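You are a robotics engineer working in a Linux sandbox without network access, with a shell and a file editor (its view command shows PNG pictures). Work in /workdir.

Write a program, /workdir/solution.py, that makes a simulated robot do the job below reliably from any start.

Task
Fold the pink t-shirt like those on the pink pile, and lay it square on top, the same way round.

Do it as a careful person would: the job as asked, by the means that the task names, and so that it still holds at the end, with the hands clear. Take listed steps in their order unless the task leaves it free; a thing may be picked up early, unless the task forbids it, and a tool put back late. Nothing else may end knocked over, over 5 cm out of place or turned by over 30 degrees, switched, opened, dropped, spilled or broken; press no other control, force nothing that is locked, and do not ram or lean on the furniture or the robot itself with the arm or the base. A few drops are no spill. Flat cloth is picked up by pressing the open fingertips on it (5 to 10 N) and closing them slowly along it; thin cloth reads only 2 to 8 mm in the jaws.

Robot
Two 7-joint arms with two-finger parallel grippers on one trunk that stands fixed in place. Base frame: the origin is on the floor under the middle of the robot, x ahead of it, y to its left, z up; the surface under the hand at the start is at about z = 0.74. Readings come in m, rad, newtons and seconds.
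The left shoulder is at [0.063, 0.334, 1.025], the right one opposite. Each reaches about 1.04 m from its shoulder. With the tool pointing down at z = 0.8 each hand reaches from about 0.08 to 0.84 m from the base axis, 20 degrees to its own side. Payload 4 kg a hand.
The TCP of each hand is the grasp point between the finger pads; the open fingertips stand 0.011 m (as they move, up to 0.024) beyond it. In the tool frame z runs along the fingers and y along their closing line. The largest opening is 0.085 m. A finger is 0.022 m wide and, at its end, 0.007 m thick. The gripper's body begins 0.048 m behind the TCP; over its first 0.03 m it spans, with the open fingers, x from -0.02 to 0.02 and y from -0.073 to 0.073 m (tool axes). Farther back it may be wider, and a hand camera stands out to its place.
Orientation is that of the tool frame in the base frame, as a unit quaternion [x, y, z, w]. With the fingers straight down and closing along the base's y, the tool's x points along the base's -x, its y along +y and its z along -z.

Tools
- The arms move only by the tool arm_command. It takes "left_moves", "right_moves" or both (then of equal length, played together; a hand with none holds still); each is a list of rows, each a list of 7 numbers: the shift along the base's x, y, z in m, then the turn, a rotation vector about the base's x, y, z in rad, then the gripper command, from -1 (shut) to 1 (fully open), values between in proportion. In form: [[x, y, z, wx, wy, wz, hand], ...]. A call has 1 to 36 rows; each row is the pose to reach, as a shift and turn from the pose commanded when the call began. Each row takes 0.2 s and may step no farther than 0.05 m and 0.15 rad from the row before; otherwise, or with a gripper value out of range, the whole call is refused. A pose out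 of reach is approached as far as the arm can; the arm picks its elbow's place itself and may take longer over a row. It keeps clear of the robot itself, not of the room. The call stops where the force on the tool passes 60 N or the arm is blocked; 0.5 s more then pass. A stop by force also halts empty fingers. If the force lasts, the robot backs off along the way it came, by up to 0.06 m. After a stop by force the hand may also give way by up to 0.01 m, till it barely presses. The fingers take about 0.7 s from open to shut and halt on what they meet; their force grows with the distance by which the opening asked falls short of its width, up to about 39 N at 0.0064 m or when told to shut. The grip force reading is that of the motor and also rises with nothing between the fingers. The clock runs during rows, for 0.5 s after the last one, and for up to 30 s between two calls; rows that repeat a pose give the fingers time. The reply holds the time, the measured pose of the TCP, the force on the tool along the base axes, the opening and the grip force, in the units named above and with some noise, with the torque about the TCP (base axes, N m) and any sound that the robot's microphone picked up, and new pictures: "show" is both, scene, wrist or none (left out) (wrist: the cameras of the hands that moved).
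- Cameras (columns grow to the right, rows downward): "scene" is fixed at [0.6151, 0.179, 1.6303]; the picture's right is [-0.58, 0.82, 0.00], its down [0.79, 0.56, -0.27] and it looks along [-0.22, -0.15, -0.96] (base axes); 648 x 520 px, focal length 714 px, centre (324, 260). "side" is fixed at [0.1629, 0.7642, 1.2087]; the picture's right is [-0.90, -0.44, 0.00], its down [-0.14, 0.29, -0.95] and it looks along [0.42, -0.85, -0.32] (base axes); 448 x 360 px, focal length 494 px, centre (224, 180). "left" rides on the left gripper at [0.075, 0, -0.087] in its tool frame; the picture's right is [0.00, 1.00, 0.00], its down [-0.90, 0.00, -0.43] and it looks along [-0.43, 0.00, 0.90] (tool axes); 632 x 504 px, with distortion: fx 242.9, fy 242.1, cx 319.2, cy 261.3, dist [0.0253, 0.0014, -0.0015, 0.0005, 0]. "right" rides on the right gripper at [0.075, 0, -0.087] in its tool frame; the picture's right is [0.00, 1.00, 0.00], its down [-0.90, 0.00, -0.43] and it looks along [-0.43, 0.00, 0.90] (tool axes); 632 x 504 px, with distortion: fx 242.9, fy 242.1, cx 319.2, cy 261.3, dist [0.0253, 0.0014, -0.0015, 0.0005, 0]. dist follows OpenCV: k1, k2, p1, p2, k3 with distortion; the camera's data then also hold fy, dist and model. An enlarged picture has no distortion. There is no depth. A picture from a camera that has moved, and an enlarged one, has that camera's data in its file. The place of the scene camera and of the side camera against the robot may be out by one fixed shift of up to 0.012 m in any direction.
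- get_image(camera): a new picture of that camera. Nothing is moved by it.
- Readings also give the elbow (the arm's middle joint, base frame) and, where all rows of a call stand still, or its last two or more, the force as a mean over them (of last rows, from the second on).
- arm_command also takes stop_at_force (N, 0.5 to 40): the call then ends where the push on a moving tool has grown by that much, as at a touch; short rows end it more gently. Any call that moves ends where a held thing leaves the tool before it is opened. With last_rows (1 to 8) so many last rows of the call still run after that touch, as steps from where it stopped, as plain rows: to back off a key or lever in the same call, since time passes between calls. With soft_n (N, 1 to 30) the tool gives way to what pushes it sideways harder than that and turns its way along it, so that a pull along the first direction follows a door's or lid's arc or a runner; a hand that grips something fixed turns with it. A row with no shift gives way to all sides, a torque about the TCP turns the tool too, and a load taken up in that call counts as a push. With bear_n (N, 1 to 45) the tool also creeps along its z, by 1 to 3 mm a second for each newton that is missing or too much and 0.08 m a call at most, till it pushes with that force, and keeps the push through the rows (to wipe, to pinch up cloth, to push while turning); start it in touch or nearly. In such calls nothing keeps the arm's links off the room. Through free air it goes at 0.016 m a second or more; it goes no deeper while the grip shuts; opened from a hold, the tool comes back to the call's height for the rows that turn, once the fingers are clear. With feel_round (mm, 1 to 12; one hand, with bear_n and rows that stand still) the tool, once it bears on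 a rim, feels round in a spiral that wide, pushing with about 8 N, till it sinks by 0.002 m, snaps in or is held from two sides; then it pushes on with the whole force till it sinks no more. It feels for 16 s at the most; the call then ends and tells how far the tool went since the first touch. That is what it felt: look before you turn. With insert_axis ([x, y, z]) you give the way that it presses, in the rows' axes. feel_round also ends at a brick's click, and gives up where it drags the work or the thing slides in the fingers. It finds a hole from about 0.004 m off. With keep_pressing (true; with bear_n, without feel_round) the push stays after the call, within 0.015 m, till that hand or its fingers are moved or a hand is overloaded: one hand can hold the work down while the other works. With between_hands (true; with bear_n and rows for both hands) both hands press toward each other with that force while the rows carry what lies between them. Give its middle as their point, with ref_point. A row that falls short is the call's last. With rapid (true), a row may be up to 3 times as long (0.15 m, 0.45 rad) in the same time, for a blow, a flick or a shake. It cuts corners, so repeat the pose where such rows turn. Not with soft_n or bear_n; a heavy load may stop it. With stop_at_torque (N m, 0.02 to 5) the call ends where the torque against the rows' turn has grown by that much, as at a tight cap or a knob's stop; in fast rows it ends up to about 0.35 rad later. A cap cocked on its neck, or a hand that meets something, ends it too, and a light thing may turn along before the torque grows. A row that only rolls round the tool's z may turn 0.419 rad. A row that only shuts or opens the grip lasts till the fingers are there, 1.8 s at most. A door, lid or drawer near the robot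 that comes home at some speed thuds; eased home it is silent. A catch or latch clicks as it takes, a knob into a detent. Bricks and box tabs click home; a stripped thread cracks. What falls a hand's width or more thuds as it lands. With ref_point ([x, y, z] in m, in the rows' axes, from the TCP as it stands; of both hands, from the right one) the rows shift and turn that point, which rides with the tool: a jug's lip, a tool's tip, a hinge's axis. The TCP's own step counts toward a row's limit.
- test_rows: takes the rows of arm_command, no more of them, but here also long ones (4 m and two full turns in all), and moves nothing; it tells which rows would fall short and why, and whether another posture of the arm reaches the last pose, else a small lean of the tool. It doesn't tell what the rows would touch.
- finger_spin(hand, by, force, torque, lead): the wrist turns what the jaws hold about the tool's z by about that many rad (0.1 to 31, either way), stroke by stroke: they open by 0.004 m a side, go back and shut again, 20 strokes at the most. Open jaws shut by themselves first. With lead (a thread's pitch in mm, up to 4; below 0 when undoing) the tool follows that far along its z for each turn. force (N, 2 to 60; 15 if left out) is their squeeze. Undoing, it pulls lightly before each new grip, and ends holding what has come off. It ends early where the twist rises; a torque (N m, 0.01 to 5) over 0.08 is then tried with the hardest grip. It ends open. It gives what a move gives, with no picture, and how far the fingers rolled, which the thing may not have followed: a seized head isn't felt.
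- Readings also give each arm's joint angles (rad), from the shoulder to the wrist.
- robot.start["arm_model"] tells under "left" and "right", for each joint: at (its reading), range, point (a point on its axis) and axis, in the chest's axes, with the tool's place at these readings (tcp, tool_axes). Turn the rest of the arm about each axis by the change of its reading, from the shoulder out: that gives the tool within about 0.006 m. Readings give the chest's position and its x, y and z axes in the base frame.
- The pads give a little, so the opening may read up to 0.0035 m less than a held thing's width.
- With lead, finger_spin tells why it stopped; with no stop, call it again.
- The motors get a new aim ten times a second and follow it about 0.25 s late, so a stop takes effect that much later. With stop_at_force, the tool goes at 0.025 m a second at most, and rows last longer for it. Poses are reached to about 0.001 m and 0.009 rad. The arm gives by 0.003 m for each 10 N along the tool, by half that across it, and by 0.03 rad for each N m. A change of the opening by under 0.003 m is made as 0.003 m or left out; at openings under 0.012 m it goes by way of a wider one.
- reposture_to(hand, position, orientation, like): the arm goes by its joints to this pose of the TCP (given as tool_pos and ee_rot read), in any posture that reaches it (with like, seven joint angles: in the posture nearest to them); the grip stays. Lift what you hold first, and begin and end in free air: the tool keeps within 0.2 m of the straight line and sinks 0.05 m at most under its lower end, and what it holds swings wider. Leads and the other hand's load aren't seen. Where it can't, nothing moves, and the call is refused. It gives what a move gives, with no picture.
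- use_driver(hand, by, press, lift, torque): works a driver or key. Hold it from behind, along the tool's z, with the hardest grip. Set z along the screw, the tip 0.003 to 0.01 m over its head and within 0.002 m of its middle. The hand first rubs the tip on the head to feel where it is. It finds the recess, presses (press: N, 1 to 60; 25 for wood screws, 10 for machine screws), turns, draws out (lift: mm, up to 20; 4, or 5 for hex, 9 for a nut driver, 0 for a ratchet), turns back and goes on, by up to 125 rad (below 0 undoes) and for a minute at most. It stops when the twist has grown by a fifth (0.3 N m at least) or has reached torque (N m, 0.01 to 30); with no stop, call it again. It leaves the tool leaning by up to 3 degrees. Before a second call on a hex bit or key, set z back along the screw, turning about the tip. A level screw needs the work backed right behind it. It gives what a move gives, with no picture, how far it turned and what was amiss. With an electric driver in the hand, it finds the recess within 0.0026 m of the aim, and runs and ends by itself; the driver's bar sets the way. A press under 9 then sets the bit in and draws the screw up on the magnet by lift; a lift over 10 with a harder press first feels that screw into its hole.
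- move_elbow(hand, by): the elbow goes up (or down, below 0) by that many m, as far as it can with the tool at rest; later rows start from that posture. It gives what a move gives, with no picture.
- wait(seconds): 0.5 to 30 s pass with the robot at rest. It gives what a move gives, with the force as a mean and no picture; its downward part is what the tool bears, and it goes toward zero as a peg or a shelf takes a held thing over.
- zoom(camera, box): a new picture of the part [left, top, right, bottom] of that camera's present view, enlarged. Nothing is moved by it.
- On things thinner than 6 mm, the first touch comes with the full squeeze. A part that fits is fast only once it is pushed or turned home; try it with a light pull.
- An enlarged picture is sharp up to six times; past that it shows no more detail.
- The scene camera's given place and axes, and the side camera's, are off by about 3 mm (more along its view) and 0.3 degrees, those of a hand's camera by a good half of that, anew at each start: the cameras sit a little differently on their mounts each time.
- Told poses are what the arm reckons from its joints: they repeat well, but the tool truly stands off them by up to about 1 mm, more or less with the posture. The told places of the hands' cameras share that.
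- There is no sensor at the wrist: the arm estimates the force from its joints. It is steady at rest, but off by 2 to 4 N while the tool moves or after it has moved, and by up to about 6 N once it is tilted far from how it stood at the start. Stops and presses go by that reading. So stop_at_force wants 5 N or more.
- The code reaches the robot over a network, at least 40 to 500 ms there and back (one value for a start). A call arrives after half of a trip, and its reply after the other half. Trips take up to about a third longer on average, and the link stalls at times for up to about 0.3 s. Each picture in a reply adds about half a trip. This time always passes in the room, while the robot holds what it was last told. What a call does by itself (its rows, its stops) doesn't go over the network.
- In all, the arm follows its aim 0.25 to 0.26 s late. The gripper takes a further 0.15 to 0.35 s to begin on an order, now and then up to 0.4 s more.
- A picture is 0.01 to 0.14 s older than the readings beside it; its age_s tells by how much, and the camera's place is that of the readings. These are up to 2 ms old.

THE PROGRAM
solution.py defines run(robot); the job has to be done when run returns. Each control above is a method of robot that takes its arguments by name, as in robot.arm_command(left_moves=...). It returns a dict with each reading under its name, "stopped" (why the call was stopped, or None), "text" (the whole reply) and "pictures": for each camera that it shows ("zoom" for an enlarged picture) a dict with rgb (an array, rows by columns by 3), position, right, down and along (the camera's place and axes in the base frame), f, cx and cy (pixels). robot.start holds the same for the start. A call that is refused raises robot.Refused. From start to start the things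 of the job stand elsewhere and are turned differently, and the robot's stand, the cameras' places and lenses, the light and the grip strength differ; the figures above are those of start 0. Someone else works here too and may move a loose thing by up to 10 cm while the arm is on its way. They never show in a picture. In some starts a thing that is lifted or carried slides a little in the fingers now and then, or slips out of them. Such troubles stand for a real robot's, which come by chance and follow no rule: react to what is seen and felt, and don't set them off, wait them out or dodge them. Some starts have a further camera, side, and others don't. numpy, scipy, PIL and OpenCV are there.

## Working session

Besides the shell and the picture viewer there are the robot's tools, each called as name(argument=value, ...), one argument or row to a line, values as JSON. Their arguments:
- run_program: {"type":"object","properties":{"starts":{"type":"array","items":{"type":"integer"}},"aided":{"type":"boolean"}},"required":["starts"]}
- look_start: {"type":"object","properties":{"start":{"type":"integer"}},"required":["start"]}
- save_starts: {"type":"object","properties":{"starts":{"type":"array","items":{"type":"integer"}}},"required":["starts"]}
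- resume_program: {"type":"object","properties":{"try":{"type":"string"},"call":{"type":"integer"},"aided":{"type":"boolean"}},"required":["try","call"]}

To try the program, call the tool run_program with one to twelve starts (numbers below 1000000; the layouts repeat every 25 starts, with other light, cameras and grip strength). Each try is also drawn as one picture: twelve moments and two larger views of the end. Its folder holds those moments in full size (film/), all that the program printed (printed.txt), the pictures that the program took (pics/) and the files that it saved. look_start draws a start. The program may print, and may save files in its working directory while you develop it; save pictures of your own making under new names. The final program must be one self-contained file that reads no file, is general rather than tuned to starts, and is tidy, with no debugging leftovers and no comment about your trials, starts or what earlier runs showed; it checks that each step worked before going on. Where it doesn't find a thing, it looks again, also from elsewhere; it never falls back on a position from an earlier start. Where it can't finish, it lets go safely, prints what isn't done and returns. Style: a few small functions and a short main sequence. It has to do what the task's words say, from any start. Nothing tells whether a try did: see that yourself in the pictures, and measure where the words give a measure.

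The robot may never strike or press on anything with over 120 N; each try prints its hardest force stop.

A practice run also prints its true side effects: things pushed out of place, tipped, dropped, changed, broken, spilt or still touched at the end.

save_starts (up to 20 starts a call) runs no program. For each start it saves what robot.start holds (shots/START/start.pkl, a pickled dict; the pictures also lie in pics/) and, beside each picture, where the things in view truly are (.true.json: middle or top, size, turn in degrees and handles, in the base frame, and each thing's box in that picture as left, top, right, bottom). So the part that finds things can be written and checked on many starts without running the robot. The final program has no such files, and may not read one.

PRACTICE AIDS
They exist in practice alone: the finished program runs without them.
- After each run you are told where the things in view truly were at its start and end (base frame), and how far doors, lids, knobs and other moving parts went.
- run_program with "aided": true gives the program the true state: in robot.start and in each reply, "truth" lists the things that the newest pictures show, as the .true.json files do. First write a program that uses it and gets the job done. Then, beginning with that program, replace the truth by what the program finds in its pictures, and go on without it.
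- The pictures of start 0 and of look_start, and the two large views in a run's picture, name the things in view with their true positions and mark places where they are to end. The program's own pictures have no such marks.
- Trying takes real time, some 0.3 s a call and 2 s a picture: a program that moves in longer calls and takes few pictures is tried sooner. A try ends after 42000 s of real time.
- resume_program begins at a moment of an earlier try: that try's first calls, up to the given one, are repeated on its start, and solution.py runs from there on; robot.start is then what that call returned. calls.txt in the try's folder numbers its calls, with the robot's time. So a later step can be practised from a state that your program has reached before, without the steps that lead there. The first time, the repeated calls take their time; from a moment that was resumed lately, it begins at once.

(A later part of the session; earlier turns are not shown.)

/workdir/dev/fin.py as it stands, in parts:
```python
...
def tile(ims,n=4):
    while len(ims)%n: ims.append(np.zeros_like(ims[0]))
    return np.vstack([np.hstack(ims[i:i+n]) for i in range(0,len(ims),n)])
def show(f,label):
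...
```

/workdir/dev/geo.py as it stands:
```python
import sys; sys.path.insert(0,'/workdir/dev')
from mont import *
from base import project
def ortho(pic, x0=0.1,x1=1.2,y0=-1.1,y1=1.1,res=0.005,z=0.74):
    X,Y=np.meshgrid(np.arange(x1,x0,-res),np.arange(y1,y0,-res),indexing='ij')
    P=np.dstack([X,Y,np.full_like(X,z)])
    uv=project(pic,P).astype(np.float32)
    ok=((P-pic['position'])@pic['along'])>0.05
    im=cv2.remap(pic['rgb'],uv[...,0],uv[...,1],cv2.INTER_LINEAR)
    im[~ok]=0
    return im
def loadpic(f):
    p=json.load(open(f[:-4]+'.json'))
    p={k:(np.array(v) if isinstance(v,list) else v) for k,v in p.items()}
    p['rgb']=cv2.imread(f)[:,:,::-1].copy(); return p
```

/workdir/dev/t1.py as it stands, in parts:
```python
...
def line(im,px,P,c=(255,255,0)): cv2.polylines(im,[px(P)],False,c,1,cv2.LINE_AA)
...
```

View /workdir/tmp/e033.png

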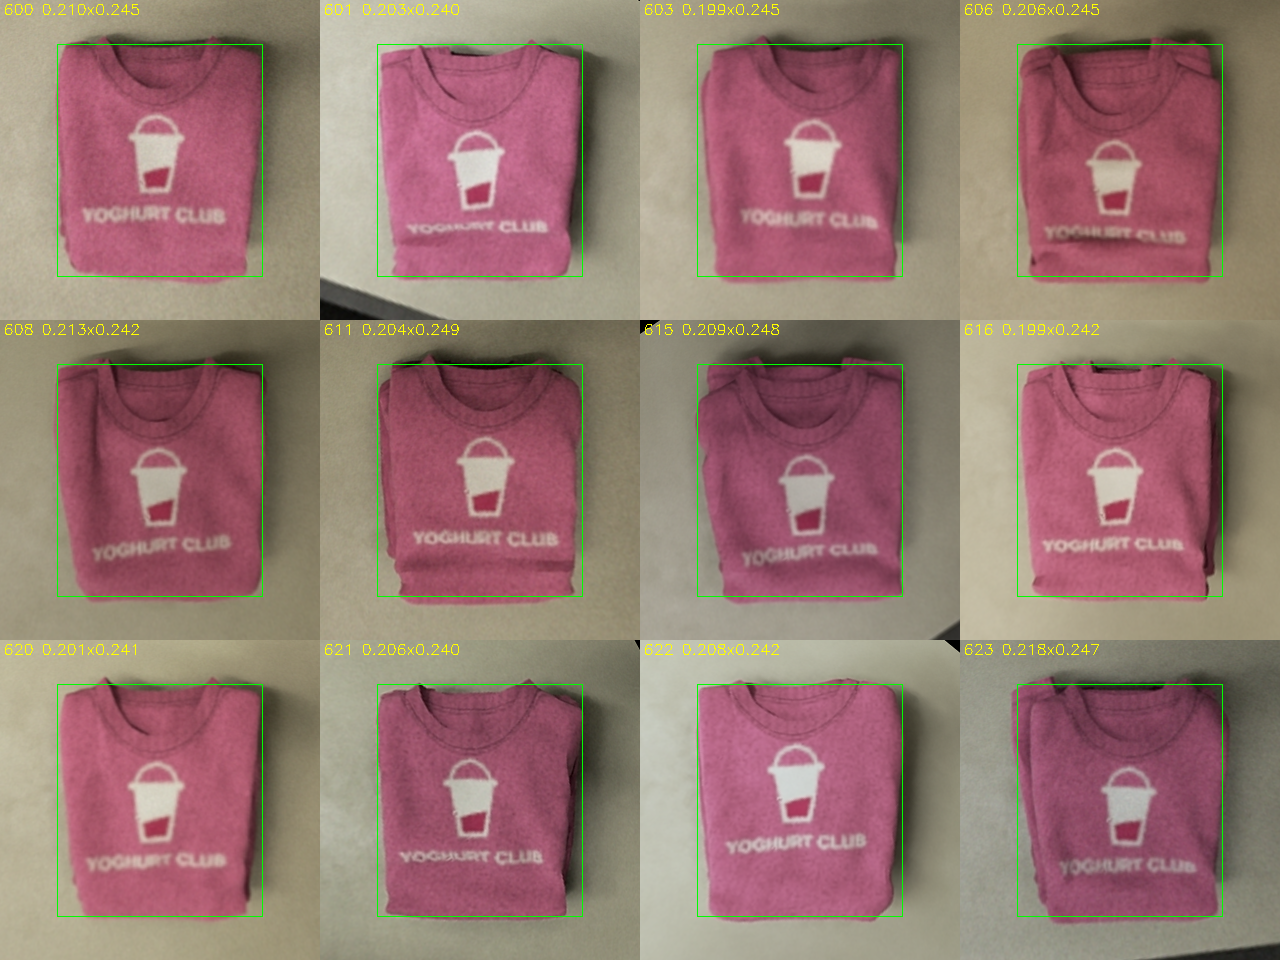

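View /workdir/tmp/a.png

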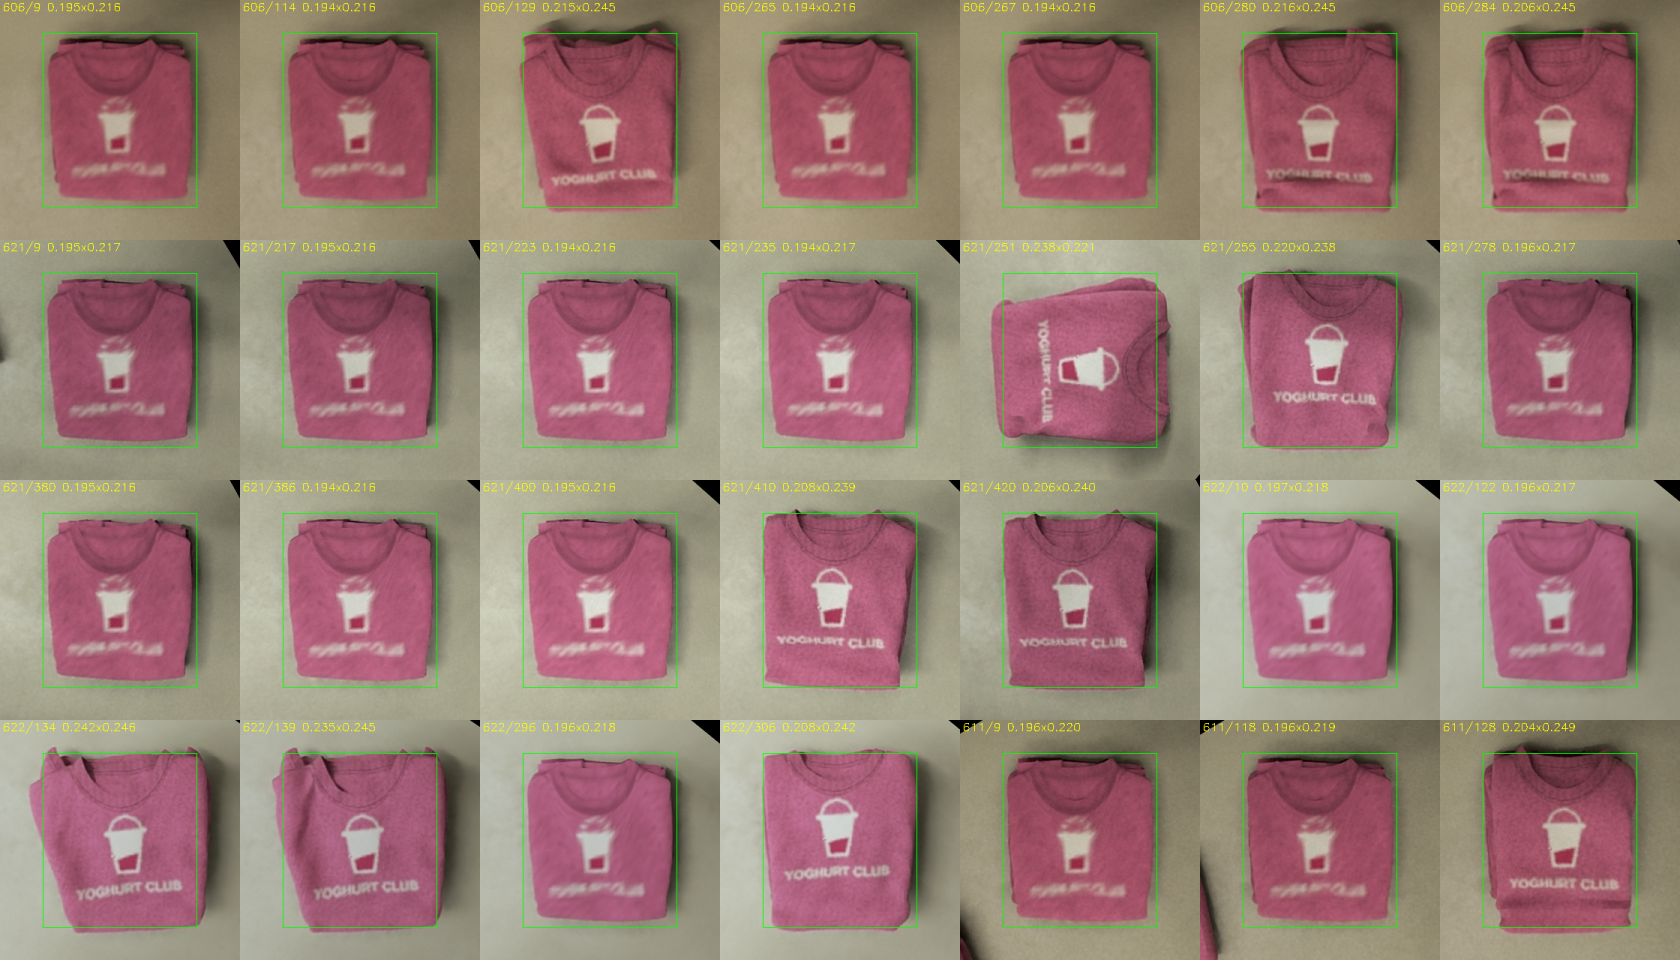

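```bash
cd /workdir; ls dev
```

```text
base.py
build.sh
carry.py
collars.py
crease.py
crease2.py
e1.py
e2.py
e3.py
e4.py
end.py
fin.py
fin2.py
fin3.py
fin4.py
fin5.py
final.sh
final_020.py
final_026.py
final_027.py
final_032.py
fing.py
flaps.py
geo.py
grips.py
half.py
hang.py
hangtruth.py
hemlen.py
hems.py
ids.txt
last.py
lays.py
look.py
mk.sh
mk2.sh
mkvar.py
mock.py
mock3.py
mont.py
near.py
near2.py
neck.py
old_head_020.py
old_motion_008.py
old_motion_010.py
old_motion_011.py
old_motion_014.py
old_motion_015.py
old_motion_017.py
old_motion_019.py
old_motion_020.py
old_motion_021.py
old_motion_023.py
old_motion_027.py
old_task_007.py
old_task_008.py
old_task_009.py
old_task_010.py
old_task_011.py
old_task_014.py
old_task_015.py
old_task_017.py
old_task_019.py
old_task_020.py
old_task_021.py
old_task_022.py
old_task_023.py
old_task_025.py
old_task_027.py
old_var_020.py
old_vision_010.py
old_vision_015.py
old_vision_017.py
old_vision_020.py
p_debug.py
p_head.py
p_motion.py
p_task.py
p_var.py
p_var_faults.py
p_var_plain.py
p_vision.py
pk.py
pk2.py
r510.py
r517.py
ridge.py
rpush.py
seq.py
sleeves.py
solution_011.py
st.py
stages.py
states.py
sub.py
sw.py
t1.py
t10.py
t2.py
t3.py
t4.py
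t5.py
t6.py
t7.py
t8.py
t9.py
tk.py
tops.py
trans.py
truth.py
v.py
valid.py
widths.py
```

```bash
cd /workdir/dev; cat > big.py <<'E'
from fin import *
ims=[]
for item in sys.argv[1].split(','):
    r,s=item.split(':')[:2]
    fs=sorted(f for f in glob.glob(f'/workdir/runs/{r}_*{s}*/pics/*.png') if 'left' in f or 'right' in f)
    if len(item.split(':'))>2: fs=[f for f in fs if int(f.split('/')[-1].split('_')[0])==int(item.split(':')[2])]
    im=cv2.resize(show(fs[-1],s),None,fx=2,fy=2,interpolation=cv2.INTER_CUBIC)
    im=np.clip(im.astype(float)*1.25,0,255).astype(np.uint8)
    for k in range(0,640,20): cv2.line(im,(630,k),(640,k),(255,255,255),1)
    ims.append(im)
cv2.imwrite('/workdir/tmp/a.png',tile(ims,3))
E
python3 big.py 033:606,033:615,033:623,033:601,033:611,032:507
```

```text
(no output)
```

View /workdir/tmp/a.png

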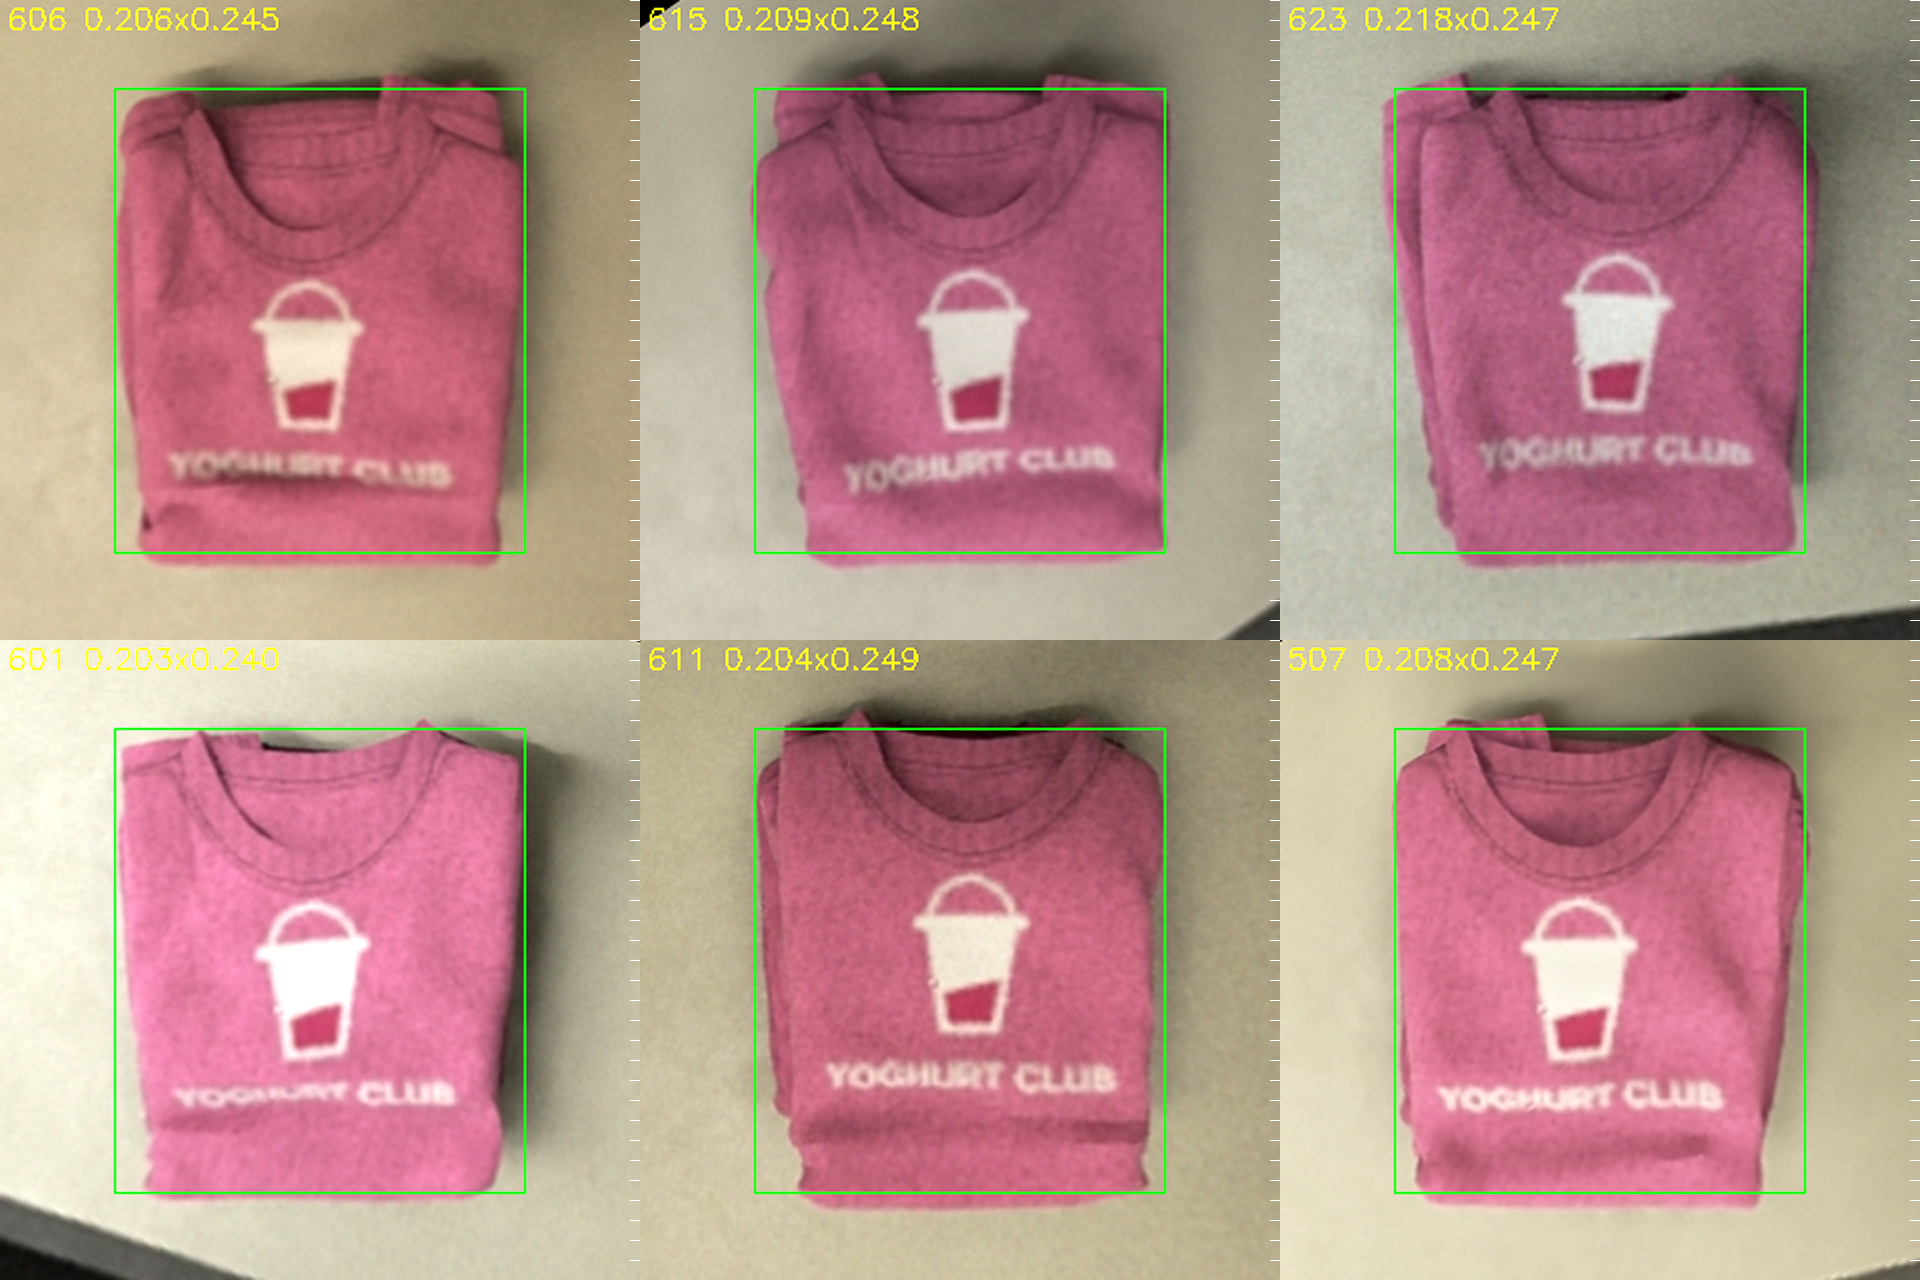

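View /workdir/runs/033_start606/film.png

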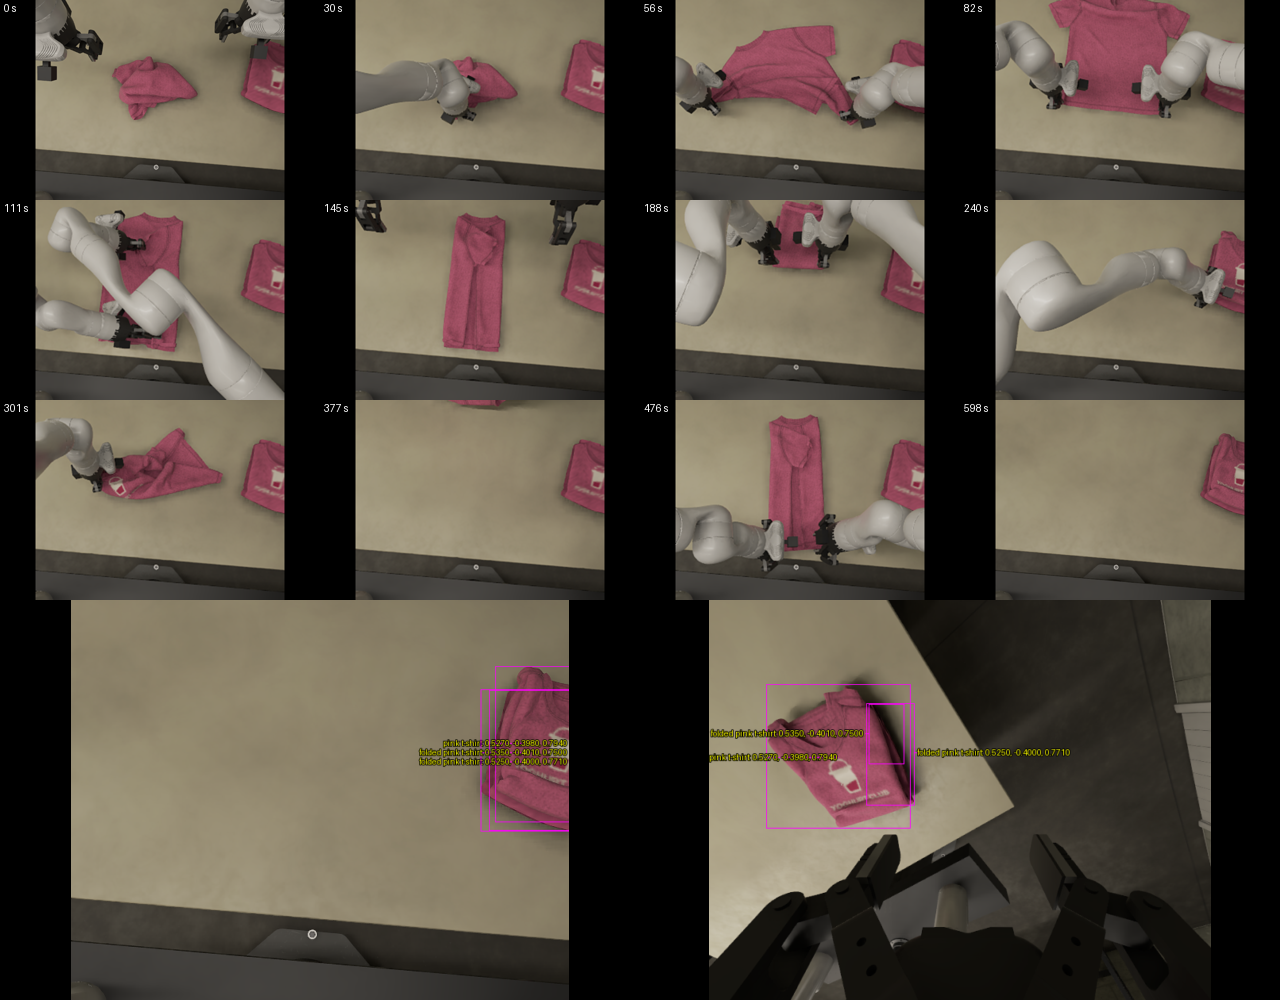

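```bash
cd /workdir/dev; cat ridge.py; echo ------; cat p_debug.py; echo -----; cat p_var_plain.py; echo ----; cat build.sh final.sh mk.sh sub.py; ls ../runs | tr '\n' ' ' | tail -c 1500; ls ../runs/024_start427
```

```text
from lays import *
X=[]
for d in sorted(glob.glob('/workdir/runs/019_*')+glob.glob('/workdir/runs/02[0123]_*')):
    L=open(d+'/log.txt').read(); K=sorted(glob.glob(d+'/k*top.jpg')); C=list(re.finditer(r'^(check \[.*?\] \[.*?\] \[(.*?),|returned)',L,re.M))
    for k,m in zip(K,C):
        if not m.group(2) or L[m.end():].split('\n')[1].startswith('tuck'): continue
        t=re.findall(r'truth \[\[.*?\]\] \[.*?\] \S+ (\S+)',L[:m.start()])
        im=cv2.imread(k)[...,::-1].astype(float); pk=pinkness(im)>.115; ok=ndimage.binary_erosion(pinkness(im)>.8*np.median(pinkness(im)[pk]),iterations=4)
        g=ndimage.gaussian_gradient_magnitude(np.log(im[...,0]+10),1.5)*ok; g=g[130:290,95:245]
        X.append((float((g>.025).mean()),k,t[-1] if t else ''))
X.sort(reverse=True); print(len(X),[(round(a,3),z) for a,_,z in X])
ims=[]
for a,k,z in X[:12]:
    im=cv2.imread(k); label(im,f'{k[14:-8]} {a:.3f} {z}'); ims.append(im)
cv2.imwrite('/workdir/tmp/a.png',mont(ims,4))
------

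import time as _time
_T0 = _time.time()
def log(*a):
    with open('log.txt', 'a') as f:
        print(*[np.round(x, 3).tolist() if isinstance(x, (np.ndarray, float, np.floating)) else x for x in a], file=f)
class _Spy:
    def __init__(s, r): s.r, s.start, s.Refused, s.n, s.said = r, r.start, r.Refused, 0, set()
    def __getattr__(s, name):
        def call(**kw):
            m = kw.get('left_moves') or kw.get('right_moves')
            R = getattr(s.r, name)(**kw); s.n += 1
            if name == 'reposture_to': log('REPOSTURE', R['text'][:600])
            if name == 'arm_command':
                rows = len(kw.get('left_moves') or kw.get('right_moves'))
                log(f"#{s.n} t={R['clock']:.1f} real={_time.time()-_T0:.0f} rows={rows}", *[k for k in kw if 'moves' not in k],
                    *[f"| {h[0]}:{R[h+'_tool_pos']} F{R[h+'_force']} w{R[h+'_grip_width']} e{np.round(R[h+'_elbow'],2).tolist()} q {np.round(R[h+'_joint angles'],1).tolist()}" for h in HANDS if h + '_moves' in kw],
                    'STOP ' + R['stopped'][:130] if R['stopped'] else '', *['NOTE ' + l[:200] for l in R['text'].split('\n') if 'reach' in l or 'sound' in l or 'short' in l or 'slip' in l or 'slid' in l])
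            else:
                log(f"#{s.n} {name} {kw}")
                for t in R.get('truth') or []:
                    if 't-shirt' in t.get('name', ''):
                        line = [t['own_corners'], t['neck'], t['lies_open'], t['top_z'], t['corners']] if 'own_corners' in t else [t.get('centre'), t.get('yaw')]
                        if str(line) not in s.said:
                            s.said.add(str(line)); log('   truth', *line)
            return R
        return call
def snap(robot):
    for camera in ('side', 'scene'):
        if camera in robot.start['pictures'] and hasattr(robot.r, 'zoom'): robot.get_image(camera=camera)
_kept = []
def keep(name, picture, z, frame):
    u, v = np.meshgrid(np.arange(-0.17, 0.17, 0.001), np.arange(0.17, -0.17, -0.001))
    P = np.dstack([placed(frame, np.dstack([u, v])), np.full(u.shape, z)]) - picture['position']
    x, y, d = np.moveaxis(P @ np.array([picture['right'], picture['down'], picture['along']]).T, -1, 0); x, y = x / d, y / d
    k = 1 + (x * x + y * y) * picture['dist'][0]
    rgb = cv2.remap(picture['rgb'], (picture['cx'] + picture['f'] * x * k).astype(np.float32), (picture['cy'] + picture['fy'] * y * k).astype(np.float32), cv2.INTER_CUBIC)
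    _kept.append(name); cv2.imwrite(f'k{len(_kept):02d}_{name}.jpg', rgb[..., ::-1])
def next_variant():
    global V, _N
    _N += 1
    if _N < REPEAT:
        V = variant(_K, _N); log('variant', _K, V)
        raise Setback('forced redo')
_run = run
def run(robot):
    global V, _K, _N
    _K, _N = IDS.get(tuple(robot.start['left_tool_pos'][:2]), 0), 0
    V = variant(_K, 0); log('variant', _K, V)
    _run(_Spy(robot))
-----
IDS = {(0.5338, 0.0995): 3, (0.435, 0.1491): 108, (0.4836, 0.2478): 106, (0.5295, 0.2715): 23, (0.4306, 0.1614): 8, (0.4823, 0.2499): 5, (0.4729, 0.3679): 17, (0.4355, 0.1487): 202, (0.5061, 0.1993): 26, (0.5335, -0.1028): 21, (0.4651, 0.28): 9, (0.4931, 0.2289): 2, (0.446, 0.311): 210, (0.4671, 0.2776): 11, (0.4922, 0.3687): 25, (0.4987, 0.3811): 13, (0.4836, 0.2482): 6, (0.4521, 0.3018): 14, (0.4659, 0.4202): 19, (0.4603, 0.2898): 119, (0.5924, -0.0171): 221, (0.4918, 0.2308): 223, (0.4249, 0.3397): 220, (0.4133, 0.202): 24, (0.5357, -0.0914): 104, (0.4569, 0.0503): 218, (0.4608, 0.2876): 117, (0.4532, 0.0788): 118, (0.5401, 0.0607): 103, (0.5066, 0.1965): 208, (0.4857, 0.3967): 120, (0.4319, 0.4541): 7, (0.4891, 0.3925): 0, (0.4943, 0.2262): 209, (0.5037, 0.2056): 116, (0.4379, 0.1388): 22, (0.5074, 0.1931): 222, (0.4941, 0.4456): 20, (0.4804, 0.2543): 10, (0.4985, 0.2161): 206, (0.4988, 0.2161): 123, (0.376, 0.013): 18, (0.4237, 0.1788): 15, (0.4728, 0.2675): 216, (0.4195, 0.3467): 12, (0.4679, 0.459): 107, (0.484, 0.2472): 16, (0.5155, 0.3577): 114, (0.3743, -0.0362): 4, (0.489, 0.2361): 224, (0.5042, 0.2035): 1}
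REPEAT = 1
def variant(k, n):
    return {}
----
cd /workdir; cat dev/p_head.py dev/p_vision.py dev/p_motion.py dev/p_task.py dev/p_debug.py dev/p_var.py > solution.py
cd /workdir; cat dev/p_head.py dev/p_vision.py dev/p_motion.py dev/p_task.py | grep -vE '^\s*(log|keep|snap|next_variant)\(' > solution.py
cd /workdir; sh dev/build.sh; mkdir -p tmp/a tmp/b; rm -f tmp/a/log.txt tmp/b/log.txt
(cd tmp/a; python3 ../../dev/mock.py $1 > ../m1.txt 2>&1) & (cd tmp/b; python3 ../../dev/mock.py $2 > ../m2.txt 2>&1); wait; cat tmp/m1.txt tmp/m2.txt
def sub(path, pairs):
    s=open(path).read()
    for a,b in pairs:
        assert s.count(a)==1,(s.count(a),a)
        s=s.replace(a,b)
    open(path,'w').write(s)
def between(path,a,b,new):
    s=open(path).read(); i=s.index(a); j=s.index(b,i); open(path,'w').write(s[:i]+new+s[j:])
tart222 019_start223 019_start224 020_start300 020_start304 020_start305 020_start306 020_start307 020_start309 020_start310 020_start316 020_start318 020_start319 020_start321 020_start324 021_start0 021_start1 021_start11 021_start12 021_start13 021_start14 021_start2 021_start21 021_start3 021_start5 021_start7 021_start8 022_start301 022_start302 022_start303 022_start308 022_start311 022_start312 022_start313 022_start314 022_start315 022_start317 022_start320 022_start322 023_start402 023_start409 023_start410 023_start416 023_start419 023_start423 023_start424 023_start427 023_start434 023_start441 023_start449 023_start452 024_start13 024_start14 024_start302 024_start314 024_start409 024_start410 024_start416 024_start419 024_start424 024_start427 024_start5 024_start7 025_start427 026_start500 026_start502 026_start503 026_start504 026_start508 026_start509 026_start511 026_start516 026_start518 026_start520 026_start521 026_start523 027_start501 027_start506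 027_start510 027_start515 027_start517 027_start522 027_start524 027_start528 027_start529 027_start543 027_start546 027_start568 028_start510 029_start517 030_start14 030_start30 030_start5 031_start510 032_start505 032_start507 032_start512 032_start513 032_start514 032_start519 032_start527 032_start534 032_start535 032_start542 032_start554 032_start593 033_start600 033_start601 033_start603 033_start606 033_start608 033_start611 033_start615 033_start616 033_start620 033_start621 033_start622 033_start623 calls.txt
film
film.png
k01_pile.jpg
k02_top.jpg
k03_top.jpg
log.txt
pics
printed.txt
solution.py
```

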